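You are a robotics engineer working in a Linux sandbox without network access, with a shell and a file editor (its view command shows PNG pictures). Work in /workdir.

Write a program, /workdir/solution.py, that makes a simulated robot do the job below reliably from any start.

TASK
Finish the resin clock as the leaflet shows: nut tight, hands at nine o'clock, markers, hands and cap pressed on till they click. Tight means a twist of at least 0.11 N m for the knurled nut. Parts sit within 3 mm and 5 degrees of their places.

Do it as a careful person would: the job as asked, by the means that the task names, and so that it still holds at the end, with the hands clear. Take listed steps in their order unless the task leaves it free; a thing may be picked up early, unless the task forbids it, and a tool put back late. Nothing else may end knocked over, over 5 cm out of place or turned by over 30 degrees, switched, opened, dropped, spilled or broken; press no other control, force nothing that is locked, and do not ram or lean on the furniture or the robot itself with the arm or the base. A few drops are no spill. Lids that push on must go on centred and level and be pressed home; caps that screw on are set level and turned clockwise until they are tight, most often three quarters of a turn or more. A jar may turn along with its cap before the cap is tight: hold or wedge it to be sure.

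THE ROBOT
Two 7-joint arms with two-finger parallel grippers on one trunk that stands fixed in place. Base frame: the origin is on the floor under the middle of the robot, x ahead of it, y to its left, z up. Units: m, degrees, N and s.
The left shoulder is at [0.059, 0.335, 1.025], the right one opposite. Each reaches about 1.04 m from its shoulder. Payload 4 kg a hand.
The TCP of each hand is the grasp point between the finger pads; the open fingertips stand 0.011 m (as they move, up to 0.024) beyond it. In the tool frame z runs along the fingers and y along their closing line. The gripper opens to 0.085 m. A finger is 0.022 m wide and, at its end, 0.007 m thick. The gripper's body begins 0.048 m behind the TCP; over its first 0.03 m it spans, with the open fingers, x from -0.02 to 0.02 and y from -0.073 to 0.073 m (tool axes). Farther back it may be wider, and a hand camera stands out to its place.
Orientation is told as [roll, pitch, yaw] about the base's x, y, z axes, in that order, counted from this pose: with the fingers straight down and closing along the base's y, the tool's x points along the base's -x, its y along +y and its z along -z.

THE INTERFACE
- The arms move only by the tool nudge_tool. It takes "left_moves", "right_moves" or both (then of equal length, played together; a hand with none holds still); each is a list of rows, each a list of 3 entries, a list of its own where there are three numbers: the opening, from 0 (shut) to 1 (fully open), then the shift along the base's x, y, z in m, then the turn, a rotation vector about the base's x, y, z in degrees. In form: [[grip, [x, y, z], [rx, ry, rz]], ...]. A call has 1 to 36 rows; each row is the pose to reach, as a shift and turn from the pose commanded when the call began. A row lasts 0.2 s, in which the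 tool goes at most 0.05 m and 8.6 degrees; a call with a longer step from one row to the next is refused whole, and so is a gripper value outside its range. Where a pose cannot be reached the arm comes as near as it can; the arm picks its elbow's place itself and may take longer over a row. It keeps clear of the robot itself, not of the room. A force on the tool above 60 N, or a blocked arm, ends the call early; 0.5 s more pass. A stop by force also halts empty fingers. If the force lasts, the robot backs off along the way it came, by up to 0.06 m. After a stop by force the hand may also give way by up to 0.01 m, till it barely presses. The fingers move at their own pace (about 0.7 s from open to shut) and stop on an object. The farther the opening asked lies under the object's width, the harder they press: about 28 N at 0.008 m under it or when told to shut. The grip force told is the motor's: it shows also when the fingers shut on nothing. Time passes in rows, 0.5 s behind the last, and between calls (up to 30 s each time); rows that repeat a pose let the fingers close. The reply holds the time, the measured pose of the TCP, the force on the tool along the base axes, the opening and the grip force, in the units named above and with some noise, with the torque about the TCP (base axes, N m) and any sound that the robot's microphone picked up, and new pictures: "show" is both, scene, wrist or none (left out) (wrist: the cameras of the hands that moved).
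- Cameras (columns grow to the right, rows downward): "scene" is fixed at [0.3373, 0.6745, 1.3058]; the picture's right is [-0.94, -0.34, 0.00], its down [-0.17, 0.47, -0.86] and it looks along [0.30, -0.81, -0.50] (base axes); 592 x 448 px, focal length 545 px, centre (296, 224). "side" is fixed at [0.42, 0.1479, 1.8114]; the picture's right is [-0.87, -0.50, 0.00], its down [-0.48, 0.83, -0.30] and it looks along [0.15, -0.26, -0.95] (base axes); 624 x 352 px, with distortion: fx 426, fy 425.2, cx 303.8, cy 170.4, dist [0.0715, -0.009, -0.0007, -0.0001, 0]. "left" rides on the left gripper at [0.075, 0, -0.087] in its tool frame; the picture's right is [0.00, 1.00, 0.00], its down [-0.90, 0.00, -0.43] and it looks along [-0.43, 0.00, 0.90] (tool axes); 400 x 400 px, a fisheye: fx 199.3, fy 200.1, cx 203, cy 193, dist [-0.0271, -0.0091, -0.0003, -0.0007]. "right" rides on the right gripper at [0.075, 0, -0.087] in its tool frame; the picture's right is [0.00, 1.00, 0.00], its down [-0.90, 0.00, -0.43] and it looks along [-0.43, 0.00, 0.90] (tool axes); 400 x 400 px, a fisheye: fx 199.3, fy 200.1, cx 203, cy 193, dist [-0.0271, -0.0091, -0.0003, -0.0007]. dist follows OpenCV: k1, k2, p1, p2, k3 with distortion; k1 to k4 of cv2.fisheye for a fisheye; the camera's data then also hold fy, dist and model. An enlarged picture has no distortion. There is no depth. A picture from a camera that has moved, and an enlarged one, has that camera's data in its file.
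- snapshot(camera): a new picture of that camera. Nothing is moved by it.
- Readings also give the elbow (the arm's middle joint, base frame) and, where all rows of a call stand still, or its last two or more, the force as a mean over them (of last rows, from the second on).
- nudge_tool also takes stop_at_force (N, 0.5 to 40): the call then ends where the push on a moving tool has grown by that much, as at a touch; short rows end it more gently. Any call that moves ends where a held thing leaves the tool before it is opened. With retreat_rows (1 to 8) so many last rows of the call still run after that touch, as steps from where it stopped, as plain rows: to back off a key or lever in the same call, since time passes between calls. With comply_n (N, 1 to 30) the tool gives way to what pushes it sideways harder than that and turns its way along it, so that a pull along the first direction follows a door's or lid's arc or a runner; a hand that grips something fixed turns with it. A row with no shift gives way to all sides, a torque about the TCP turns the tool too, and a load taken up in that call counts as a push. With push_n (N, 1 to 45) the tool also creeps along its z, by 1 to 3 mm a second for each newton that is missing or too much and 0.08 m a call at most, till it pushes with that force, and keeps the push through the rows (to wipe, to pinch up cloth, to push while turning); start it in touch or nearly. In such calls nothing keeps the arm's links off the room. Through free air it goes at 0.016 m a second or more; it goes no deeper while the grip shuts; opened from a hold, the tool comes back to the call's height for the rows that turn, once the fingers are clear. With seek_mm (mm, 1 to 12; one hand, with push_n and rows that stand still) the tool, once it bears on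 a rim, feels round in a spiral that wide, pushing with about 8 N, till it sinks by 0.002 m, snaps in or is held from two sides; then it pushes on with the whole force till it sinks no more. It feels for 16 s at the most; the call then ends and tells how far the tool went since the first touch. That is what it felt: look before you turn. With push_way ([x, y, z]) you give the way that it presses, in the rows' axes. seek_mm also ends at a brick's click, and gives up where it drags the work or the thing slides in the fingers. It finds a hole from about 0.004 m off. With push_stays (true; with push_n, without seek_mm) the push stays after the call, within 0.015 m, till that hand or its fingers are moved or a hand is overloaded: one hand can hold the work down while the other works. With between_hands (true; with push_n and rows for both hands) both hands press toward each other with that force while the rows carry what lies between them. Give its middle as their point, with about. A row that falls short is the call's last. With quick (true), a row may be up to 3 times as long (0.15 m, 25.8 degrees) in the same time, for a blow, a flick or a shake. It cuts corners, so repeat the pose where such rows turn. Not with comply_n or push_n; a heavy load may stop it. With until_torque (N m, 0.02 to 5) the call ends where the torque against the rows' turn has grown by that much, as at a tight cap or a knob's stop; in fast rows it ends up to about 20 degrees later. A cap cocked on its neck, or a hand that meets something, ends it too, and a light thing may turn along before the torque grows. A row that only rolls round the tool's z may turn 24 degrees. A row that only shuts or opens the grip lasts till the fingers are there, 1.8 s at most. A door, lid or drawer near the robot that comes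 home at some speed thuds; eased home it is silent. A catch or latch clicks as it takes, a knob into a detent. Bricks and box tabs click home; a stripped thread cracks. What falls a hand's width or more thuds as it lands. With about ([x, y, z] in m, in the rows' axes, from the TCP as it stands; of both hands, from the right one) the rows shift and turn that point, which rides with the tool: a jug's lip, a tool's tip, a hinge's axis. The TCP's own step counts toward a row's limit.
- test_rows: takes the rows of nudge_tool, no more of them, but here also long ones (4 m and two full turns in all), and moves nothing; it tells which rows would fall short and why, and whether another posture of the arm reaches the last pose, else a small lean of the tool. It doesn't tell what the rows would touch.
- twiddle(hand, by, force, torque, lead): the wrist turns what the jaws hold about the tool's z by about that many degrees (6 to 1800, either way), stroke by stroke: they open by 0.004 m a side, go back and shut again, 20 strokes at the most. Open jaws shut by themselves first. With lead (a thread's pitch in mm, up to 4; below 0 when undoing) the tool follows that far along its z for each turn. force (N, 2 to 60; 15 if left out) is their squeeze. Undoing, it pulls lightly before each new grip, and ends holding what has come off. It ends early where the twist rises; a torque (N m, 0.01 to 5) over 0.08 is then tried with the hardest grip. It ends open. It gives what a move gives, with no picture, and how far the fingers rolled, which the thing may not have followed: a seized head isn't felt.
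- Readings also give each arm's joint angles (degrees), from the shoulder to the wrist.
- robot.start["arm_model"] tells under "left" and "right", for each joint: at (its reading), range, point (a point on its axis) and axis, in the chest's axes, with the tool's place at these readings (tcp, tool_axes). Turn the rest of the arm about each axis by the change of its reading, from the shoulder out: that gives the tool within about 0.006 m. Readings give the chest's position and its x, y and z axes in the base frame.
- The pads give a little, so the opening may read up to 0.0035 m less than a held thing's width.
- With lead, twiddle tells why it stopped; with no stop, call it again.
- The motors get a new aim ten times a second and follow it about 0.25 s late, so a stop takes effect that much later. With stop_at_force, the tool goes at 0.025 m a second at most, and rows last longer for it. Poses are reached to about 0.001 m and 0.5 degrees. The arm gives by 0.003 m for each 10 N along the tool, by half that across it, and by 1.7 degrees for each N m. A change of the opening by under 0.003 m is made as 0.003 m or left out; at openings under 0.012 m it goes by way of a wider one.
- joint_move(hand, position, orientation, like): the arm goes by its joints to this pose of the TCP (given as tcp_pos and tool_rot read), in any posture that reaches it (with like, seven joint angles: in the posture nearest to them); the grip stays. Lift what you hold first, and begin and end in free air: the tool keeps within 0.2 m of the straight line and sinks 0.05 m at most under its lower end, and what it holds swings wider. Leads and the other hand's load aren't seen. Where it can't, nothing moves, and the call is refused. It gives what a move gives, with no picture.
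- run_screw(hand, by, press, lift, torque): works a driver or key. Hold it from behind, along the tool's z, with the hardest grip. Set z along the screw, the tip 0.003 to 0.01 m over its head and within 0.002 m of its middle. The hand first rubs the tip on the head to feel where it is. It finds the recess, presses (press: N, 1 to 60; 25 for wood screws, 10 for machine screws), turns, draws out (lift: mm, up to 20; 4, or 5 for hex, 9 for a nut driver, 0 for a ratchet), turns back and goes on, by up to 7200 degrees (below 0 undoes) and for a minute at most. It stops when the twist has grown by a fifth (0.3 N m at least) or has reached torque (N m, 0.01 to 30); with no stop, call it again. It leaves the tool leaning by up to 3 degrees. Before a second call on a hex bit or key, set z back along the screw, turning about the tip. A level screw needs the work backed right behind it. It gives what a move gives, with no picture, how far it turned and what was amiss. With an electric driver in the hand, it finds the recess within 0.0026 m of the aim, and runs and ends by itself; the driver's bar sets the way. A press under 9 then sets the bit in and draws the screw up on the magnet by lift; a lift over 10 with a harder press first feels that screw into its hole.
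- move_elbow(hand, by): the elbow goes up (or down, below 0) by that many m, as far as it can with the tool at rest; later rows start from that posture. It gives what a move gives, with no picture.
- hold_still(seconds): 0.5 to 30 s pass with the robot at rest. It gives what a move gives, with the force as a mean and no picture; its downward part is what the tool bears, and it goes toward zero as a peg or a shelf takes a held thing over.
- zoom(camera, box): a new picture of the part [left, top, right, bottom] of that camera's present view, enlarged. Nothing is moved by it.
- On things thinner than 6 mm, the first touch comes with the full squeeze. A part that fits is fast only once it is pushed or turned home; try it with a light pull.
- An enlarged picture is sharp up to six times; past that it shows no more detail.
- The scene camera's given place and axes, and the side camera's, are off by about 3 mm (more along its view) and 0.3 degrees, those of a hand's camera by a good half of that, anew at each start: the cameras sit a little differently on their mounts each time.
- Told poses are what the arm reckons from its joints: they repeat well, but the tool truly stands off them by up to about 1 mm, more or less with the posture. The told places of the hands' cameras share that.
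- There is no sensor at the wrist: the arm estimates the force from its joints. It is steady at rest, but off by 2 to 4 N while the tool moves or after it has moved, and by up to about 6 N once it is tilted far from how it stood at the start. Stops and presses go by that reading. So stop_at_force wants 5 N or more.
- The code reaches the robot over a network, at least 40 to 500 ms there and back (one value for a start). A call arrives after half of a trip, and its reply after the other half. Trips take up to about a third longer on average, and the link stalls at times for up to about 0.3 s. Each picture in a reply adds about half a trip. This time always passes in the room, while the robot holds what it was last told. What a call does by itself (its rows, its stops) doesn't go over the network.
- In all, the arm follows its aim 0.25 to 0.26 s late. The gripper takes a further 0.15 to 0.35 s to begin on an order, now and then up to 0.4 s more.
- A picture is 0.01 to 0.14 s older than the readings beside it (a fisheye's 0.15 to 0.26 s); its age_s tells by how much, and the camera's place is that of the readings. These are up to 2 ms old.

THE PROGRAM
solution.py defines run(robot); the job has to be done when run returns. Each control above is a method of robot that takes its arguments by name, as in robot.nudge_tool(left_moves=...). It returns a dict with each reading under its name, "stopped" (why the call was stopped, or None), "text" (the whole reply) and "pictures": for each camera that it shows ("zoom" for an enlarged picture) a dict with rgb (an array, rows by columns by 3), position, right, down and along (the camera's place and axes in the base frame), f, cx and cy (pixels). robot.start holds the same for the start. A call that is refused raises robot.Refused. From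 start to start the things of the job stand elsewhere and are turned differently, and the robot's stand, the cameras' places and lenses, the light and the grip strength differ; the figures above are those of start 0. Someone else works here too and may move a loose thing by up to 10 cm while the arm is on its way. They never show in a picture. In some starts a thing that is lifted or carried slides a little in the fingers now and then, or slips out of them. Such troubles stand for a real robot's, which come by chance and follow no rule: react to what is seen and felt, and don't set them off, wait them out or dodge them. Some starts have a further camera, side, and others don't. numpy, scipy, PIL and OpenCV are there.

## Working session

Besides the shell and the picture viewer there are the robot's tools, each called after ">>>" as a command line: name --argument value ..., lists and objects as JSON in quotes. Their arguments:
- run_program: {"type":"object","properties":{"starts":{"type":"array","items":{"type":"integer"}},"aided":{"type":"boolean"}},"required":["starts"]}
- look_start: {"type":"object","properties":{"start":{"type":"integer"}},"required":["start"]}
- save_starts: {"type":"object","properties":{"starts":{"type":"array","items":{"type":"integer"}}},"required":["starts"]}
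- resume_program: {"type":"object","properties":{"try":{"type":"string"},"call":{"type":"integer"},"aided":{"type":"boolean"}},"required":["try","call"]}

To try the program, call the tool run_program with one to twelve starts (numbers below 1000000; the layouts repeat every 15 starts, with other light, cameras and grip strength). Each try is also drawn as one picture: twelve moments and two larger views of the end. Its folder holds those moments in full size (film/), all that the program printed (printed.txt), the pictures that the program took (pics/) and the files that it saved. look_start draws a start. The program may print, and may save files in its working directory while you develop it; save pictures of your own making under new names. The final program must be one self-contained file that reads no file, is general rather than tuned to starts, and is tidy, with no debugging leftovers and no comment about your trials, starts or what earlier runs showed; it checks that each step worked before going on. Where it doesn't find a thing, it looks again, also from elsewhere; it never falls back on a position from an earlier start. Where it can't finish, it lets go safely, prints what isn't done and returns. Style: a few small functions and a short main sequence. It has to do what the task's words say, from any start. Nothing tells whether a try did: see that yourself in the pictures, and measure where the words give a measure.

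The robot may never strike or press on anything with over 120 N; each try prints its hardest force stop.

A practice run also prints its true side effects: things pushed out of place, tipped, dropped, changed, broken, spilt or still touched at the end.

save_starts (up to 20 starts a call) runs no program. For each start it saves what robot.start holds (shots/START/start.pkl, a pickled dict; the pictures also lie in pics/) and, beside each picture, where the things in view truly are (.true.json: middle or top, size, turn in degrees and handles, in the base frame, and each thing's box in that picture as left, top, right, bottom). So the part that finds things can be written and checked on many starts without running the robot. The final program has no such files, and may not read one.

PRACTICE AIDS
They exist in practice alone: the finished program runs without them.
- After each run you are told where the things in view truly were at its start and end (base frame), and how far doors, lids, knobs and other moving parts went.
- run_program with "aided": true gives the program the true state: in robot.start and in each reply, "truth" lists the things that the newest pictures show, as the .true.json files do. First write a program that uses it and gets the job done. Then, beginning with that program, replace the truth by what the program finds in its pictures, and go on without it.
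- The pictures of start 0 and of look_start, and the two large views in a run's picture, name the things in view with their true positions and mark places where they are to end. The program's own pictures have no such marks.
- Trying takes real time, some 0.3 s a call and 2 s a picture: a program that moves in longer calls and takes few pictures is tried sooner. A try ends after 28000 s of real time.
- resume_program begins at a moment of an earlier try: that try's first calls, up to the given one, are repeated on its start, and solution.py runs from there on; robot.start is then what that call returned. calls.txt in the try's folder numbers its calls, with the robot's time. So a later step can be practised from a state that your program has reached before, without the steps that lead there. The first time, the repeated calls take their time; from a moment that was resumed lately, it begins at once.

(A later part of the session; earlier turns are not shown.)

View /workdir/pics/a.png

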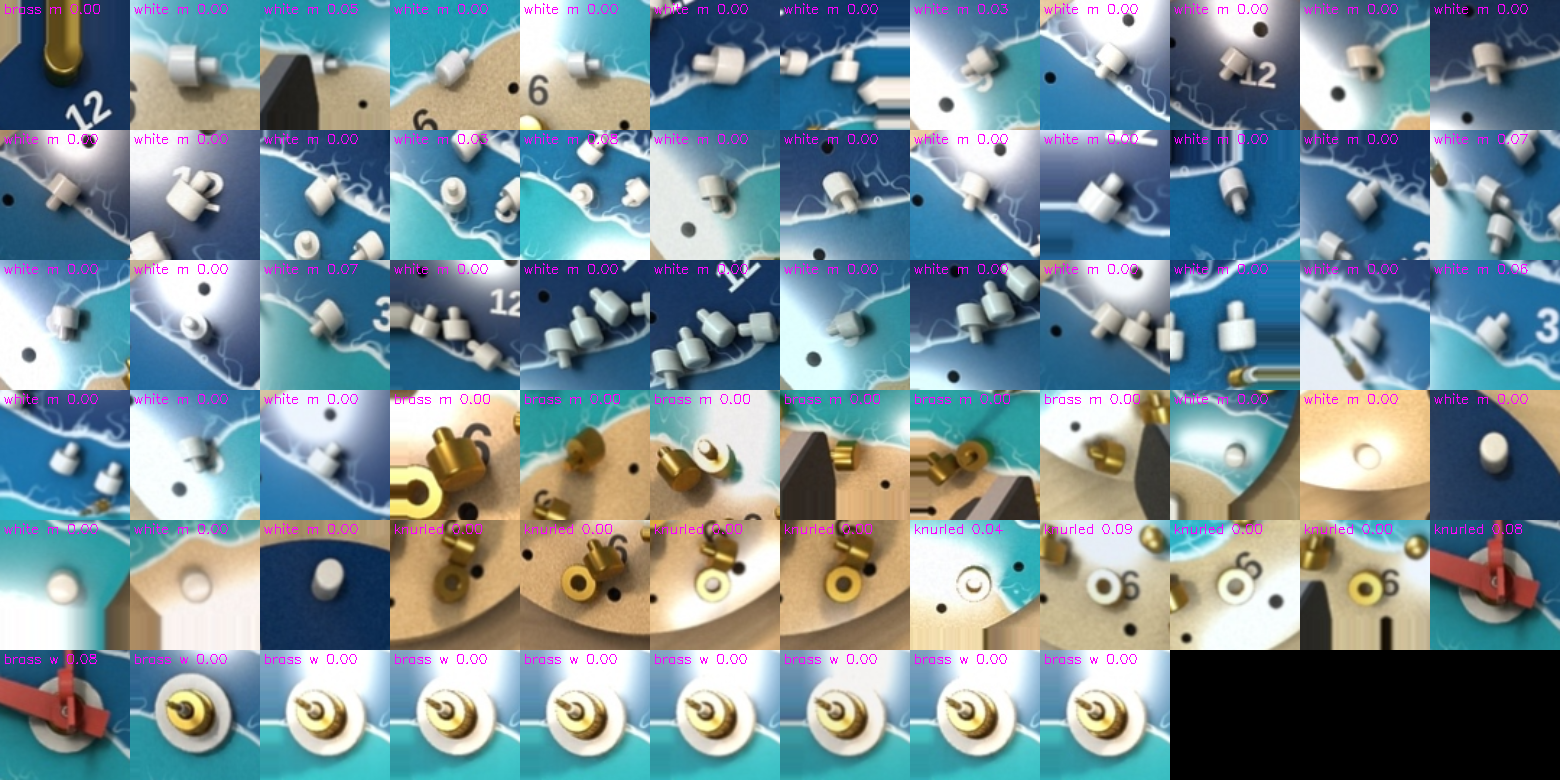

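```bash
cd /workdir; wc -l src/*.py; cat build.sh
```

```text
  274 src/a_base.py
  206 src/b_vision.py
  280 src/c_find.py
  280 src/d_bench.py
  164 src/e_plan.py
  256 src/f_skills.py
  236 src/g_run.py
 1696 total
#!/bin/sh
# ./build.sh -> final; ./build.sh d [extra] -> with debug layer
cd /workdir
if [ "$1" = d ]; then cat src/*.py dev/debug.py $2 > solution.py; else cat src/*.py > solution.py; fi
python3 -m py_compile solution.py && wc -l solution.py
```

```bash
cd /workdir; cat src/a_base.py src/b_vision.py
```

```text
"""Assembles the resin clock in the order of its leaflet, guided by the hand cameras and by touch."""
import re
from collections import namedtuple
from contextlib import suppress
from itertools import chain, product

import cv2
import numpy as np
from scipy.spatial import KDTree
from scipy.spatial.transform import Rotation

MM = 1e-3
UP = np.array([0.0, 0.0, 1.0])
BENCH = 0.74                # rough height of the table; the true one follows from the dial
FULL_OPENING = 85 * MM
HALF_PAD = 11 * MM
HOME = [-13, 13, 0, 91, 0, 76, 13]      # joint angles with the elbow up and the wrist in the middle of its range
CAMERA_PLACE = np.array([75.05, 0.0, -87.3]) * MM
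CAMERA_AXES = np.array([[0, 1, 0], [-0.9027, 0, -0.4302], [-0.4302, 0, 0.9027]]).T


class Setback(Exception):
    """A step did not work out and may be tried again; the message says why."""


class Unfinished(Exception):
    """The job cannot go on; the message says why."""


# ---------------------------------------------------------------- geometry

def unit(vector):
    return np.asarray(vector, float) / np.linalg.norm(vector)


def turn(axis, degrees):
    return Rotation.from_rotvec(unit(axis) * degrees, degrees=True).as_matrix()


def swing(start, end):
    """The shortest rotation that takes one direction into another."""
    axis = np.cross(start, end)
    return turn(axis, angle(start, end)) if np.linalg.norm(axis) > 1e-9 else np.eye(3)


def angle(a, b):
    return np.degrees(np.arccos(np.clip(unit(a) @ unit(b), -1, 1)))


def bearing(vector):
    return np.degrees(np.arctan2(vector[1], vector[0]))


def heading(degrees):
    return np.array([np.cos(np.radians(degrees)), np.sin(np.radians(degrees)), 0.0])


def wrap(degrees):
    return (degrees + 180) % 360 - 180


def at_height(point, height):
    return np.array([point[0], point[1], height])


def distance(a, b):
    """Distance on the level."""
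    return np.linalg.norm((np.asarray(a) - b)[..., :2], axis=-1)


def attitude(facing, lean):
    """Tool axes with the camera on the side `facing` and the fingers leaning towards that side."""
    return turn(UP, facing) @ turn([0, 1, 0], -lean) @ np.diag([1.0, -1.0, -1.0])


def tip_length(opening):
    """How far the fingertips stand beyond the TCP."""
    return np.interp(opening / MM, [20, 35, 50, 70, 85], [24, 22.9, 20.73, 16.1, 10.88]) * MM


def project(view, points):
    local = (points - view['position']) @ np.array([view['right'], view['down'], view['along']]).T
    flat = local[..., :2] / local[..., 2:]
    if view.get('model') == 'fisheye':
        radius = np.linalg.norm(flat, axis=-1, keepdims=True) + 1e-9
        theta = np.arctan(radius)
        flat = flat / radius * theta * np.polyval([*view['dist'][::-1], 1], theta ** 2)
    return flat * [view['f'], view.get('fy', view['f'])] + [view['cx'], view['cy']]


# ---------------------------------------------------------------- one arm

class Arm:
    """Moves one arm to absolute poses and takes pictures with its camera."""

    clicked = False                     # whether the latest sound was that of a part clicking home

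    def __init__(self, robot, name):
        self.robot, self.name, self.reading = robot, name, robot.start
        self.side = 1 if name == 'left' else -1
        model = robot.start['arm_model'][name]
        joints = np.array(model['point'])
        self.shoulder = robot.start['chest position'] + joints[1] @ robot.start['chest axes']
        self.rest = self.shoulder + [0.39, 0.085 * self.side, 0.025]
        self.span = np.linalg.norm(joints[3] - joints[1]) + np.linalg.norm(joints[5] - joints[3])
        self.hand_length = np.linalg.norm(joints[5] - model['tcp'])
        self.roll_sense = np.sign(np.dot(model['axis'][6], model['tool_axes'][2]))
        self.lens = robot.start['pictures'][name]
        self.opening = FULL_OPENING
        self.cruise = BENCH + 0.2       # lowest height of the TCP on its way between places
        self.mount_error = np.zeros(3)
        self.height_error = 0.0         # how much higher than the dial's true height this arm feels it
        self.camera_offsets = []
        self.load = None                # the held part, in tool axes

    @property
    def pos(self):
        return np.array(self.reading[self.name + '_tcp_pos'])

    @property
    def rot(self):
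        told = Rotation.from_euler('xyz', self.reading[self.name + '_tool_rot'], degrees=True)
        return told.as_matrix() @ np.diag([-1.0, 1.0, -1.0])

    @property
    def width(self):
        return self.reading[self.name + '_grip_width']

    @property
    def joints(self):
        return np.array(self.reading[self.name + '_joint angles'])

    @property
    def tangled(self):
        """Whether the elbow has drifted or the wrist has turned over, which costs the last joint part of its range."""
        return abs(self.outward(self.pos) - self.roll_sense * self.joints[6] - self.twist(self.pos, self.rot)) > 22

    @property
    def held(self):
        return self.load.moved(self.pos, self.rot)

    @held.setter
    def held(self, part):
        self.load = part.moved(-self.pos @ self.rot, self.rot.T)

    def outward(self, point):
        return bearing(point - self.shoulder)

    def twist(self, pos, rot):
        """Bearing of the camera's side, counted so that the wrist never passes its stop."""
        facing = bearing(swing(rot[:, 2], -UP) @ rot[:, 0])
        return self.outward(pos) + wrap(facing - self.outward(pos))

    def reaches(self, pos, rot):
        wrist = pos - self.hand_length * rot[:, 2]
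        return (np.linalg.norm(wrist - self.shoulder) < self.span - 12 * MM
                and abs(self.twist(pos, rot) - self.outward(pos)) < 140)

    def least_lean(self, point, start):
        """The smallest outward lean, from `start` on, with which the TCP gets to the point."""
        return next((lean for lean in range(start, 50) if self.reaches(point, attitude(self.outward(point), lean))), 50)

    def call(self, control, **arguments):
        reply = control(**arguments)
        for sound in re.findall(r'snap|click|pop', ' '.join(re.findall(r'^heard.*', reply['text'], re.M))):
            Arm.clicked = sound != 'pop'
        if self.name + '_tcp_pos' in reply:
            self.reading = reply
        return reply

    def play(self, rows, **options):
        """Sends rows of (shift, turn); returns why they were stopped, or None."""
        grip = float(np.clip(self.opening / FULL_OPENING, 0, 1))
        moves = [[grip, [float(v) for v in shift], [float(v) for v in spin]] for shift, spin in rows]
        return self.call(self.robot.nudge_tool, **{self.name + '_moves': moves}, **options)['stopped']

    def route(self, pos, rot, step):
        """Poses along the straight way from the present pose to this one."""
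        pos0, rot0 = self.pos, self.rot
        twist0, twist1 = self.twist(pos0, rot0), self.twist(pos, rot)
        turning = angle(rot0[:, 2], rot[:, 2]) * 1.2 + abs(twist1 - twist0)
        count = int(max(np.linalg.norm(pos - pos0) / step, turning / 7.5)) + 1
        return [(pos0, rot0)] + [
            (pos0 + s * (pos - pos0),
             swing(-UP, rot0[:, 2] * (1 - s) + rot[:, 2] * s) @ attitude(twist0 + s * (twist1 - twist0), 0))
            for s in np.arange(1, count + 1) / count]

    def follow(self, route, **options):
        """Goes through the poses, or up to a touch that the options ask for; losing the load is a setback."""
        for first in range(0, len(route) - 1, 22):
            (pos0, rot0), *poses = route[first:first + 23]
            rows = [(pos - pos0, Rotation.from_matrix(rot @ rot0.T).as_rotvec(degrees=True)) for pos, rot in poses]
            stopped = self.play(rows + rows[-1:] * 2, **options)
            if stopped:
                harmless = self.load is None if 'left the tool' in stopped else bool(options)
                if not harmless:
                    raise Setback(stopped)
                if not options:
                    self.move(*route[-1])
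                return

    def move(self, pos, rot=None):
        self.follow(self.route(pos, self.rot if rot is None else rot, 40 * MM))

    def rise(self):
        if self.pos[2] < self.cruise - 4 * MM:
            self.move(at_height(self.pos, self.cruise))

    def travel(self, pos, rot):
        """Goes to the pose over the top of everything on the bench."""
        self.rise()
        self.move(at_height(pos, max(pos[2], self.cruise)), rot)
        if pos[2] < self.cruise:
            self.move(pos, rot)

    def go_home(self):
        for _ in range(4):
            with suppress(self.robot.Refused):
                return self.call(self.robot.joint_move, hand=self.name, position=self.rest.tolist(),
                                 orientation=[0, 0, 180], like=HOME)
        raise Setback('the %s arm finds no way to its rest' % self.name)

    def park(self):
        if np.linalg.norm(self.pos - self.rest) > 20 * MM:
            self.travel(self.rest, attitude(0, 0))
        if abs(self.joints - HOME).max() > 8:
            self.go_home()

    def feel(self, pos, force=7):
        """Goes slowly towards the place until it touches something."""
        self.follow(self.route(pos, self.rot, 2.5 * MM), stop_at_force=force)

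    def downward(self, force):
        """The way to push: the arm yields outwards under load, so a firm push is aimed a little inwards."""
        return unit(-UP - heading(self.outward(self.pos)) * (0.3 if force > 10 else 0))

    def push(self, force, way=None):
        way = self.downward(force) if way is None else way
        self.play([(np.zeros(3), np.zeros(3))] * 4, push_n=force, push_way=way.tolist())

    def grip(self, opening):
        self.opening = opening
        self.play([(np.zeros(3), np.zeros(3))])

    def release(self):
        self.load = None
        self.grip(max(self.width + 8 * MM, 14 * MM))

    def look(self, point, radius):
        """An enlarged picture of the surroundings of a point, with the camera's corrected place."""
        axes = self.rot @ CAMERA_AXES
        eye = self.pos + self.rot @ CAMERA_PLACE
        camera = dict(self.lens, position=eye, right=axes[:, 0], down=axes[:, 1], along=axes[:, 2])
        half = max(24, np.arctan(radius / np.linalg.norm(point - eye)) * camera['f'])
        size = np.array(camera['rgb'].shape[1::-1])
        middle = np.clip(project(camera, point), half, size - half)
        box = np.clip([middle - half, middle + half], 0, size).round().astype(int)
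        view = dict(self.call(self.robot.zoom, camera=self.name, box=box.ravel().tolist())['pictures']['zoom'])
        axes = np.array([view['right'], view['down'], view['along']]).T
        rot = Rotation.from_matrix(axes @ CAMERA_AXES.T).as_matrix()
        self.camera_offsets.append(self.pos + rot @ CAMERA_PLACE - view['position'])
        told = view['position'] + np.median(self.camera_offsets, axis=0)
        view.update(position=told + rot @ self.mount_error, tcp=told - rot @ CAMERA_PLACE, rot=rot)
        return view

    def perch(self, eye):
        """Brings the camera to `eye`, looking about straight down."""
        leans = [attitude(self.outward(eye), lean) for lean in (*range(16, 50, 4), 50)]
        rot = next((rot for rot in leans if self.reaches(eye - rot @ CAMERA_PLACE, rot)), leans[-1])
        self.travel(eye - rot @ CAMERA_PLACE, rot)

    def look_from(self, offset, point, radius):
        self.perch(point + offset)
        return self.look(point, radius)

# ---------------------------------------------------------------- shapes of the kit, in mm

# cylinders: (radius, bottom, top, rounding); rims: (x, y, z, radius, facing); blade: half of a flat outline;
# dome: how much of the cylinder's top is domed
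Shape = namedtuple('Shape', 'cylinders rims blade colour dome', defaults=((), (), None, 0))
HOLES = {hour: (*(108 * heading(-30 * hour))[:2], 0, 3 if hour % 3 else 4, 1) for hour in range(1, 13)}
SHAPES = {
    'brass marker': Shape([(10, 0, 12, 2), (4, -8, 0, 0)], colour='brass'),
    'white marker': Shape([(7, 0, 11, 2), (2.8, -7.7, 0, 0)], colour='white'),
    'centre disc': Shape([(21, 0, 5, 0.5)], [(0, 0, 5, 4.5, 1)], colour='white'),
    'washer': Shape([(12.5, 0, 2, 0.3)], [(0, 0, 2, 4.7, 1)], colour='brass'),
    'nut': Shape([(10.2, 0, 8, 0.5)], [(0, 0, 8, 4.5, 1), (0, 0, 0, 4.5, -1)], colour='brass'),
    'hour hand': Shape([(9, 0, 7, 0.5)], [(0, 0, 7, 2.9, 1), (0, 0, 0, 2.9, -1)],
                       [(-21.5, 7), (0, 7), (53, 5.5), (65.5, 0)], 'red'),
    'minute hand': Shape([(9, 0, 7, 0.5)], [(0, 0, 7, 2, 1), (0, 0, 0, 2, -1)],
                         [(-21, 5), (0, 5), (83, 4.2), (95.5, 0)], 'red'),
    'cap': Shape([(7, 0, 10, 0.3)], [(0, 0, 0, 1.8, -1)], colour='brass', dome=2),
    'dial': Shape([], [(0, 0, 0, 130, 1), *HOLES.values()]),
    'board': Shape([], [], [(-165, 400), (165, 400), (165, 0)]),
    'rack': Shape([], [], [(-95, 12), (95, 12), (95, 0)]),
}
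SHAFT = [(4, 0, 13.5, 0), (2.7, 15.5, 23, 0.8), (1.8, 23, 30.5, 0.6), (1.2, 30.5, 35.5, 0.6)]
BLADE_THICKNESS = 2.5


def arc(radius, start, end):
    count = int(np.clip((end - start) * radius, 2, 120))
    turns = start + (np.arange(count) + 0.5) * (end - start) / count
    return np.c_[np.cos(turns), np.sin(turns), 0 * turns]


def outline(shape, pos, rot, eye):
    """Points on the edges that are seen from `eye`, and their outward normals across the line of sight."""
    eye = rot.T @ (eye - pos) / MM
    azimuth, away = np.arctan2(eye[1], eye[0]), np.hypot(eye[0], eye[1])
    points, normals = [], []

    def add(line, tangent, outside, rounding=0):
        normal = np.cross(tangent, eye - line)
        normal /= np.copysign(np.linalg.norm(normal, axis=1), np.sum(normal * outside, axis=1))[:, None]
        points.append(line + rounding * normal)
        normals.append(normal)

    cylinders = [(radius, bottom, top - shape.dome, rounding) for radius, bottom, top, rounding in shape.cylinders]
    for radius, bottom, top, rounding in cylinders:
        if shape.dome:
            ball = (radius ** 2 + shape.dome ** 2) / (2 * shape.dome)
            ring = arc(ball, 0, 2 * np.pi) @ swing(UP, unit(eye)).T
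            ring = ring[ring[:, 2] > 1 - shape.dome / ball]
            add(ring * ball + UP * (top + shape.dome - ball), np.cross(eye, ring), ring)
        graze = np.arccos(min(1, radius / away))
        for level, blunt, facing in ((top, rounding, 1), (bottom, 0, -1)):
            far_side = (eye[2] - level) * facing > 0
            ring = arc(radius, *azimuth + np.array([graze, 2 * np.pi - graze] if far_side else [-graze, graze]))
            add(ring * (radius - blunt) + UP * (level - facing * blunt), np.cross(UP, ring), ring + facing * UP, blunt)
        count = round((top - rounding - bottom) * away / np.linalg.norm(eye))
        for flank in (azimuth + graze, azimuth - graze) if count else ():
            out, levels = heading(np.degrees(flank)), (np.arange(count) + 0.5) * (top - rounding - bottom) / count
            add(radius * out + np.outer(bottom + levels, UP), UP, out)
    for *middle, radius, facing in shape.rims:
        if (eye[2] - middle[2]) * facing > 0.2 * away:
            ring = arc(radius, 0, 2 * np.pi)
            add(middle + ring * radius, np.cross(UP, ring), ring)
    corners = np.array([(x, y, 0) for x, y in shape.blade] + [(x, -y, 0) for x, y in shape.blade[-2::-1]])
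    for start, end in zip(corners, np.roll(corners, -1, 0)):
        out = np.cross(UP, end - start)
        line = np.linspace(start, end, int(np.linalg.norm(end - start) / 2) + 2)[1:-1]
        if cylinders:
            upper = (out @ (eye - start) < 0) == (eye[2] > 0)
            line = line[np.linalg.norm(line, axis=1) > cylinders[0][0]] + UP * BLADE_THICKNESS * upper
        add(line, end - start, out)

    points, normals = np.vstack(points), np.vstack(normals)
    seen = ~hidden(shape, points + 0.2 * normals, eye)
    return pos + points[seen] @ rot.T * MM, normals[seen] @ rot.T


def hidden(shape, points, eye):
    """Which of the points the shape itself hides from the eye."""
    sight = (eye - points) / np.linalg.norm(eye - points, axis=1, keepdims=True)
    x, y, z = (points[:, None] + sight[:, None] * np.arange(0.4, 30, 0.7)[:, None]).T
    inside = np.zeros(x.shape, bool)
    for radius, bottom, top, rounding in shape.cylinders:
        inside |= (np.hypot(x, y) < radius - 0.3 * rounding) & (z > bottom) & (z < top - shape.dome - 0.5 * rounding)
    if shape.blade and shape.cylinders:
        joint = abs(np.hypot(x, y) - shape.cylinders[0][0]) < 1
        half_width = np.interp(x, *np.array(shape.blade).T, 0, 0)
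        inside |= (abs(y) < half_width - 0.5) & (z > -0.7 * joint) & (z < BLADE_THICKNESS)
    return inside.any(0)


# ---------------------------------------------------------------- matching shapes to pictures

def sample(image, pixels, border=cv2.BORDER_REPLICATE):
    return cv2.remap(image, pixels.astype(np.float32), None, cv2.INTER_LINEAR, borderMode=border)


def tones(view):
    """Log brightness, warmth and greenness; their steps do not depend on the exposure."""
    if 'tones' not in view:
        red, green, blue = cv2.split(np.log(cv2.GaussianBlur(view['rgb'].astype(np.float32), (0, 0), 1) + 20))
        view['tones'] = np.dstack([(red + green + blue) / 3, 1.5 * (red - blue), 1.5 * green - 0.75 * (red + blue)])
    return view['tones']


def edge_maps(view, blur):
    """How clearly an edge runs through each pixel, for eight directions."""
    if ('edges', blur) not in view:
        smooth = cv2.GaussianBlur(tones(view), (0, 0), blur)
        across, down = np.gradient(smooth, axis=(1, 0))
        slopes = np.array([np.linalg.norm(across * np.cos(a) + down * np.sin(a), axis=2) * blur
                           for a in np.arange(8, dtype=np.float32) * np.pi / 8])
        sharp = np.maximum(slopes - np.roll(slopes, 4, 0), 0)
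        view['edges', blur] = np.pad(sharp / (sharp + 0.025), ((0, 0), (1, 1), (1, 1)))
    return view['edges', blur]


def search(shape, views, pos, rot, span, step, frame=np.eye(3), trust=0.0):
    """Slides the shape over a grid along the frame's x and y; returns the best edge support (0 to 1) and its place.

    Places at the end of the span lose `trust` of their support.
    """
    ticks = np.arange(-round(span / step), round(span / step) + 1) * step
    shifts = np.stack(np.meshgrid(ticks, ticks, [0.0]), -1).reshape(-1, 3) @ frame.T
    support = -trust * np.linalg.norm(shifts, axis=1) / span
    for view in views:
        points, normals = outline(shape, pos, rot, view['position'])
        towards = project(view, points + normals * step) - project(view, points)
        maps = edge_maps(view, max(1, round(0.5 * np.median(np.linalg.norm(towards, axis=1)))))
        direction = np.round(np.arctan2(towards[:, 1], towards[:, 0]) * 8 / np.pi).astype(int) % 8
        for batch in np.array_split(np.arange(len(shifts)), len(shifts) * len(points) // 20000 + 1):
            pixels = project(view, points + shifts[batch, None]) + 1.5
            pixels = np.clip(pixels, 0, np.array(maps.shape[:0:-1]) - 1).astype(int)
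            support[batch] += maps[direction, pixels[..., 1], pixels[..., 0]].mean(1) / len(views)
    return support.max(), pos + shifts[support.argmax()]


def edge_offsets(view, points, normals, reach):
    """Distance along each normal to the clearest edge within reach, and a weight for it."""
    steps = np.linspace(-reach, reach, 41)
    pixels = project(view, points[:, None] + normals[:, None] * steps[:, None])
    profile = sample(tones(view), pixels)
    pitch = np.linalg.norm(pixels[:, -1] - pixels[:, 0], axis=1, keepdims=True) / 40 + 1e-6
    slope, steps = np.linalg.norm(profile[:, 2:] - profile[:, :-2], axis=2) / (2 * pitch), steps[1:-1]
    best = (slope * np.exp(-(steps / reach) ** 2)).argmax(1)[:, None]
    peak = np.take_along_axis(slope, best, 1)
    mass = np.maximum(slope - 0.6 * peak, 0) * (abs(np.arange(39) - best) * pitch < 3)
    inside = ((pixels[:, 20] > 2) & (pixels[:, 20] < np.array(view['rgb'].shape[1::-1]) - 3)).all(1)
    return mass @ steps / (mass.sum(1) + 1e-9), inside * peak[:, 0] ** 2 / (peak[:, 0] ** 2 + 0.02 ** 2)


def solve(slopes, offsets, weights, reach, stiffness, drift):
    """Least squares that disregards stray edges and is drawn back to the first guess."""
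    change = np.zeros(slopes.shape[1])
    for _ in range(4):
        weighted = slopes.T * weights / (1 + ((offsets - slopes @ change) / (0.25 * reach)) ** 2)
        change = np.linalg.solve(weighted @ slopes + stiffness, weighted @ offsets - stiffness @ drift)
    return change


def refine(shape, views, pos, rot, leeway, reaches=(1.5, 1, 1, 0.7, 0.7), frame=np.eye(3)):
    """Fits the pose to the edges. Leeway: mm along and degrees about the frame's axes. Returns (match, pos, rot)."""
    root = np.kron(np.eye(2), frame) * 0.3 * MM / np.r_[np.array(leeway[:3]) * MM, np.radians(leeway[3:])]
    stiffness = root @ root.T
    drift = np.zeros(6)
    for reach in np.array(reaches) * MM:
        place, axes, rows = pos + drift[:3], Rotation.from_rotvec(drift[3:]).as_matrix() @ rot, []
        for view in views:
            points, normals = outline(shape, place, axes, view['position'])
            levers = np.cross(points - place, normals)
            rows.append(np.c_[(normals, levers, *edge_offsets(view, points, normals, reach))])
        slopes, offsets, weights = np.split(np.vstack(rows), [6, 7], 1)
        change = solve(slopes, offsets[:, 0], weights[:, 0], reach, stiffness, drift)
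        drift += change
    match = np.mean(weights[:, 0] * np.exp(-((offsets[:, 0] - slopes @ change) / (0.35 * MM)) ** 2))
    return match, pos + drift[:3], Rotation.from_rotvec(drift[3:]).as_matrix() @ rot


def finger_outline(view, opening):
    """Edges of the two pads as this hand's camera sees them: points and normals."""
    lines = []
    for side in (1, -1):
        y, tip = side * opening / 2 / MM, tip_length(opening) / MM
        lines += [([x, y, tip], [1, 0, 0]) for x in np.arange(-7.5, 6.5)]
        lines += [([-11.55, y, tip - back], [0, 0, 1]) for back in np.arange(4, 12)]
        lines += [([9.95, y + side * out, tip - 1.7], [0, 1, 0]) for out in np.arange(0.7, 6, 0.35)]
    points, tangents = np.array(lines).transpose(1, 0, 2) @ view['rot'].T
    points = view['tcp'] + points * MM
    normals = np.cross(tangents, view['position'] - points)
    return points, normals / np.linalg.norm(normals, axis=1, keepdims=True)


def mount_error(pictures):
    """The camera's offset on its mount, from (view, opening) pairs that show the fingertips."""
    error = np.zeros(3)
    for reach in np.array([5, 4, 3, 1.5, 0.7, 0.5]) * MM:
        rows = []
        for view, opening in pictures:
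            view = dict(view, position=view['position'] + view['rot'] @ error, tones=tones(view))
            points, normals = finger_outline(view, opening)
            rows.append(np.c_[(-normals @ view['rot'], *edge_offsets(view, points, normals, reach))])
        slopes, offsets, weights = np.split(np.vstack(rows), [3, 4], 1)
        error += solve(slopes, offsets[:, 0], weights[:, 0], reach, np.eye(3) * 1e-3, error)
    return error
```

```bash
cd /workdir; cat src/c_find.py
```

```text
# ---------------------------------------------------------------- finding things in pictures

TABLE, STAND, RACK, DIAL = -12 * MM, 8 * MM, 12 * MM, 22 * MM   # levels above the board
DIAL_RADIUS = 130 * MM
LEAST_MATCH, LEAST_IDENTITY, SURE_IDENTITY = 0.4, 0.5, 0.72


class Part:
    """A loose part: its kind, the middle of its seating face and its axes."""

    def __init__(self, kind, pos, rot, match=0.0):
        self.kind, self.pos, self.rot, self.match = kind, pos, rot, match
        self.shape = SHAPES[kind]
        self.radius, _, self.height = np.array(self.shape.cylinders[0][:3]) * MM

    @property
    def axis(self):
        return self.rot[:, 2]

    @property
    def middle(self):
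        return self.pos + self.axis * self.height / 2

    @property
    def upright(self):
        return self.axis[2] > 0.8

    @property
    def needs_tipping(self):
        """Only a marker can be taken while it lies on its side."""
        return not self.upright and ('marker' not in self.kind or self.axis[2] < -0.5)

    def moved(self, shift, rot):
        return Part(self.kind, shift + rot @ self.pos, rot @ self.rot, self.match)

    def flipped(self):
        return Part(self.kind, self.pos + self.axis * self.height, self.rot * [1, -1, -1])

    def skin(self):
        """Points on its surface."""
        rings = [arc(r, 0, 2 * np.pi)[::2] * r + UP * z for r, bottom, top, _ in self.shape.cylinders
                 for z in (bottom, (bottom + top) / 2, top)]
        for side in (1, -1) if self.shape.blade else ():
            lengths, widths = np.array(self.shape.blade).T
            along = np.arange(lengths[0], lengths[-1], 2)
            rings.append(np.c_[along, side * np.interp(along, lengths, widths), 0 * along + BLADE_THICKNESS])
        return self.pos + np.vstack(rings) @ self.rot.T * MM


def level_grid(middle, span, step):
    ticks = np.arange(-span, span, step)
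    return middle + np.stack(np.meshgrid(ticks, ticks, [0.0], indexing='ij'), -1)[:, :, 0]


def on_level(view, points, height):
    """Where the lines of sight to the points reach that height."""
    sight = points - view['position']
    return points + sight * (height - points[..., 2:]) / sight[..., 2:]


def from_above(view, grid):
    """The picture's tones laid flat on the grid, and where the picture covers it."""
    pixels = project(view, grid)
    covered = ((pixels > 1) & (pixels < np.array(view['rgb'].shape[1::-1]) - 2)).all(-1)
    return sample(tones(view), pixels), covered & ((grid - view['position']) @ view['along'] > 0)


def sea_middle(views):
    """The middle of the dial's blue paint, taken from the first picture that shows it."""
    grid = level_grid(np.array([0.7, 0, BENCH - TABLE + DIAL]), 0.6, 4 * MM)
    for view in views:
        flat, covered = from_above(view, grid)
        flat -= np.median(flat[covered], 0)
        sea = covered & (flat[..., 1] < -0.9)
        cover = cv2.blur(sea.astype(np.float32), (45, 45))
        if cover.max() > 0.3:
            densest = grid[np.unravel_index(cover.argmax(), cover.shape)]
            return grid[sea & (np.linalg.norm(grid - densest, axis=2) < 0.16)].mean(0)
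    raise Setback('the dial was not found')


def fit_dial(views, sea):
    """The dial's middle and axes, with x towards twelve, which lies in the sea."""
    rim = Shape([], SHAPES['dial'].rims[:1])
    found = [search(rim, views, sea + UP * rise, np.eye(3), 80 * MM, 4 * MM) for rise in np.arange(-40, 41, 8) * MM]
    pos = max(found, key=lambda hit: hit[0])[1]
    pos = refine(rim, views, pos, np.eye(3), (9, 9, 9, 0.01, 0.01, 0.01), (5, 4, 3, 2))[1]
    grid = level_grid(pos, 0.13, 2 * MM)
    face = np.linalg.norm(grid - pos, axis=2) < 0.125
    blue = sum(from_above(view, grid)[0][face, 1] < -0.3 for view in views)
    turns = [turn(UP, bearing(blue @ (grid[face] - pos)) + extra) for extra in np.arange(-40, 40, 0.6)]
    holes = Shape([], list(HOLES.values()))
    rot = max(turns, key=lambda axes: search(holes, views, pos, axes, 2 * MM, 1 * MM)[0])
    return refine(SHAPES['dial'], views, pos, rot, (9, 9, 9, 0.01, 0.01, 2), (2, 1.5, 1))


def find_racks(views, grid, on_board):
    """Poses of the long black bars on the board."""
    votes, seen = np.zeros(grid.shape[:2]), np.zeros(grid.shape[:2])
    for view in views:
        flat, covered = from_above(view, grid)
        covered &= on_board & (distance(grid, view['position']) < 0.17)
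        if covered.any():
            wood = np.percentile(flat[covered], 70, axis=0)
            votes += covered & (flat[..., 0] < wood[0] - 0.4) & (flat[..., 1] < wood[1] - 0.4) & (flat[..., 1] > -0.5)
            seen += covered
    dark = cv2.morphologyEx((votes > 0.5 * seen).astype(np.uint8), cv2.MORPH_CLOSE, np.ones((5, 5)))
    count, labels = cv2.connectedComponents(dark)
    racks = []
    for points in (grid[labels == label] for label in range(1, count)):
        spread, axes = np.linalg.eigh(np.cov(points.T)) if len(points) > 400 else (np.zeros(3), None)
        if spread[2] > 0.04 ** 2 > 16 * spread[1]:
            rot = turn(UP, bearing(axes[:, 2]))
            pos = search(SHAPES['rack'], views, points.mean(0), rot, 20 * MM, 1 * MM)[1]
            racks.append(refine(SHAPES['rack'], views, pos, rot, (3, 3, 0.1, 0.01, 0.01, 3), (3, 2, 1.5, 1))[1:])
    return racks


def blobs(view, middle, span):
    """Small patches that are whiter, more golden or redder than their surroundings: (strength, colour, place)."""
    grid = level_grid(middle, span + 40 * MM, MM)
    flat, covered = from_above(view, grid)
    bright, warm, green = cv2.split(cv2.medianBlur(flat, 5))
    inside = (abs(grid - middle).max(2) < span) & (cv2.erode(covered.astype(np.uint8), np.ones((15, 15))) > 0)
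    found = []
    for colour, tone, length in (('white', bright - 0.35 * warm - 0.2 * green, 55), ('brass', 0.6 * (warm + green), 35),
                                 ('red', -0.6 * green, 0)):
        ground = np.full_like(tone, -9 if length else 0.1)
        for direction in range(0, 180, 10) if length else ():
            ends = np.round(length // 2 * (1 + np.outer([1, -1], heading(direction)[:2]))).astype(int)
            line = cv2.line(np.zeros((length, length), np.uint8), *map(tuple, ends), 1)
            line |= line[::-1, ::-1]
            ground = np.maximum(ground, cv2.morphologyEx(tone, cv2.MORPH_OPEN, line))
        strength = cv2.GaussianBlur(cv2.medianBlur(np.maximum(tone - ground, 0), 5), (0, 0), 4)
        peaks = (strength == cv2.dilate(strength, np.ones((15, 15)))) & (strength > 0.03) & inside
        found += [(level, colour, place) for level, place in zip(strength[peaks], grid[peaks])]
    return found


def resting_poses(kind):
    """The ways in which a part can rest: (axes, height of its seating face above the ground)."""
    radius, _, height, _ = SHAPES[kind].cylinders[0]
    poses = [(np.eye(3), -SHAPES[kind].cylinders[-1][1] * MM)]
    if 'marker' in kind or kind == 'cap':
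        poses.append((turn([1, 0, 0], 180), height * MM))
    if 'marker' in kind or kind in ('nut', 'cap'):
        ways = range(-90, 90 if kind == 'nut' else 270, 15)
        poses += [(turn(UP, way) @ turn([0, 1, 0], 90), radius * MM) for way in ways]
    return poses


def guesses(kind, place, levels):
    """Poses to try for a part whose middle is near `place`; levels are the grounds there, by name."""
    poses = [(rot, level + rise * (name != 'rack' or rot[2, 2] < 0.9))
             for rot, rise in resting_poses(kind) for name, level in levels.items()]
    if 'marker' in kind and 'hole' in levels:
        poses += [(np.eye(3), levels['hole'] + rise) for rise in (0, 4 * MM)]
    elif kind in ('centre disc', 'washer') and 'board' in levels:
        poses.append((np.eye(3), levels['board'] + STAND))
    half = SHAPES[kind].cylinders[0][2] / 2 * MM
    return [(np.r_[(place - rot[:, 2] * half)[:2], height], rot) for rot, height in poses]


def leaning_guesses(kind, place, levels):
    """Poses to try for a round part that has fallen and leans on something."""
    tilts = range(12, 75 if kind in ('centre disc', 'washer', 'nut') else 170, 14)
    parts = [Part(kind, np.zeros(3), turn(UP, way) @ turn([0, 1, 0], tilt))
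             for tilt, way in product(tilts, range(0, 360, 30))]
    return [(at_height(place - part.middle, level - part.skin()[:, 2].min()), part.rot)
            for part in parts for level in levels.values()]


def red_ends(views, place):
    """The two ends of the red strip nearest to `place`, where the pictures' lines of sight meet; or None."""
    grid, along, rays = level_grid(place, 0.12, MM), None, []
    for view in views:
        flat, covered = from_above(view, grid)
        red = covered & (flat[..., 2] < -0.25)
        labels = cv2.connectedComponents(red.astype(np.uint8))[1]
        for hand in view.get('known hands', ()):
            red &= KDTree(on_level(view, hand.skin(), place[2])).query(grid)[0] > 8 * MM
        if red.sum() < 200:
            return None
        sizes = np.bincount(labels[red], minlength=labels.max() + 1)
        red &= sizes[labels] >= min(200, sizes.max())
        points = grid[red & (labels == labels[red][np.linalg.norm(grid[red] - place, axis=1).argmin()])]
        line = np.linalg.svd(points - points.mean(0), full_matrices=False)[2][0]
        along = line if along is None or along @ line > 0 else -line
        spread = (points - points.mean(0)) @ along
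        rays.append([unit(points.mean(0) + along * end - view['position']) for end in (spread.min(), spread.max())])
    across = np.eye(3) - np.einsum('vei,vej->veij', rays, rays)
    eyes = np.array([view['position'] for view in views])
    return np.linalg.solve(across.sum(0), np.einsum('veij,vj->ei', across, eyes)[..., None])[..., 0]


def hand_guesses(kind, ends, levels, leaning):
    """Poses to try for a clock hand between these ends: lying level, or else any way up."""
    middle = np.array([SHAPES[kind].blade[0][0] + SHAPES[kind].blade[-1][0], 0, BLADE_THICKNESS]) / 2 * MM
    poses = []
    for tail, tip in (ends, ends[::-1]) if ends is not None else ():
        level = turn(UP, bearing(tip - tail))
        pitched = swing(level[:, 0], tip - tail) @ level
        if leaning:
            rots = [pitched @ turn([1, 0, 0], roll) for roll in (0, 35, 90, 180, -90, -35)]
            poses += [(ends.mean(0) - rot @ middle + UP * rise, rot) for rot in rots for rise in (-2 * MM, 0, 2 * MM)]
        else:
            poses += [(at_height(ends.mean(0) - level @ middle, ground + rise), level)
                      for ground in levels.values() for rise in (0, STAND)]
    return poses


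def tones_at(view, points):
    return sample(tones(view), project(view, points[None]))[0]


def tint(part, view):
    """How much of the part's body shows the colour of its kind, from 0 to 1."""
    body = np.vstack([arc(4, 0, 2 * np.pi) * part.radius * 0.8 + UP * part.height * share for share in (0.25, 0.75)])
    _, warm, green = tones_at(view, part.pos + body @ part.rot.T).T
    likeness = {'white': (1.0 - warm - green) / 0.5, 'brass': (warm + green - 0.3) / 1.2, 'red': warm}
    return np.clip(likeness[part.shape.colour], 0, 1).mean()


def hole_contrast(face, view):
    """How much darker the middle of a level face is than the ring around it."""
    ring = arc(3, 0, 2 * np.pi) * MM
    return tones_at(view, face + 4 * ring)[:, 0].min() - tones_at(view, face + 0.8 * ring)[:, 0].mean()


def step_contrast(face, along, view):
    """How much the brightness jumps on the way from the hub's face out on to the blade."""
    out = np.arange(5, 14, 0.5)
    profiles = [tones_at(view, face + np.outer(out * side, along) * MM)[:, 0] for side in (1, -1)]
    return max(np.ptp(profile - np.polyval(np.polyfit(out, profile, 1), out)) for profile in profiles)


def right_way_up(part, views):
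    """Cap and hands have much the same outline both ways up. Underneath, the cap has a hole and a hand is smooth."""
    face = part.pos + part.axis * (part.height - part.shape.dome * MM) * (part.axis[2] > 0)
    if part.shape.blade and abs(part.axis[2]) > 0.5:
        return (part.axis[2] < 0) == (max(step_contrast(face, part.rot[:, 0], view) for view in views) < 0.08)
    if part.kind == 'cap' and abs(part.axis[2]) > 0.5:
        return (part.axis[2] < 0) == (min(hole_contrast(face, view) for view in views) > 0.1)
    return True


def identify(views, place, kinds, levels, leaning):
    """The part that explains every one of the pictures best, or None; `kinds` gives each kind its likelihood."""
    fits = []
    for kind in kinds:
        shape = SHAPES[kind]
        if shape.blade:
            tried = hand_guesses(kind, red_ends(views, place), levels, leaning)
        else:
            tried = (leaning_guesses if leaning else guesses)(kind, place, levels)
        span, step = (9 + shape.cylinders[0][0] / 3) * MM, (1.5 if leaning else 1) * MM
        found = [(*search(shape, views, pos, rot, span, step), rot) for pos, rot in tried]
        for _, pos, rot in sorted(found, key=lambda hit: -hit[0])[:14 if leaning else 6]:
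            spin = 8 if shape.blade or abs(rot[2, 2]) < 0.5 else 0.01
            if leaning:
                pos, rot = refine(shape, views, pos, rot, (3, 3, 3, 15, 15, 15), (3, 2.5, 2))[1:]
            pos, rot = refine(shape, views, pos, rot, (3, 3, 2, 8, 8, 8) if leaning else (3, 3, 0.7, 1, 1, spin))[1:]
            matches = [refine(shape, [view], pos, rot, (0.3, 0.3) + (0.01,) * 4, (0.8, 0.7))[0]
                       * tint(Part(kind, pos, rot), view) for view in views]
            support = search(shape, views, pos, rot, MM, MM)[0]
            doubt = 0.06 * (leaning and not (shape.blade and rot[2, 2] < -0.5))
            fits.append(Part(kind, pos, rot, np.prod([support, *matches]) ** (1 / (1 + len(views))) - doubt))
    fits = [part for part in fits if part.match > LEAST_IDENTITY and right_way_up(part, views)]
    return max(fits, key=lambda part: part.match * kinds[part.kind], default=None)


def relocate(part, views, span, leeway, frame=np.eye(3)):
    """The part as these pictures show it, near its expected pose; None if it is not there."""
    spins = np.arange(-24, 25, 1.5) if part.shape.blade else [0]
    found = [(*search(part.shape, views, part.pos, rot, span, 0.7 * MM, frame, 0.15), rot)
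             for rot in (turn(part.axis, spin) @ part.rot for spin in spins)]
    match, pos, rot = refine(part.shape, views, *max(found, key=lambda hit: hit[0])[1:], leeway, frame=frame)
    found = Part(part.kind, pos, rot, match)
    return found if match > LEAST_MATCH and tint(found, views[0]) > 0.35 else None
```

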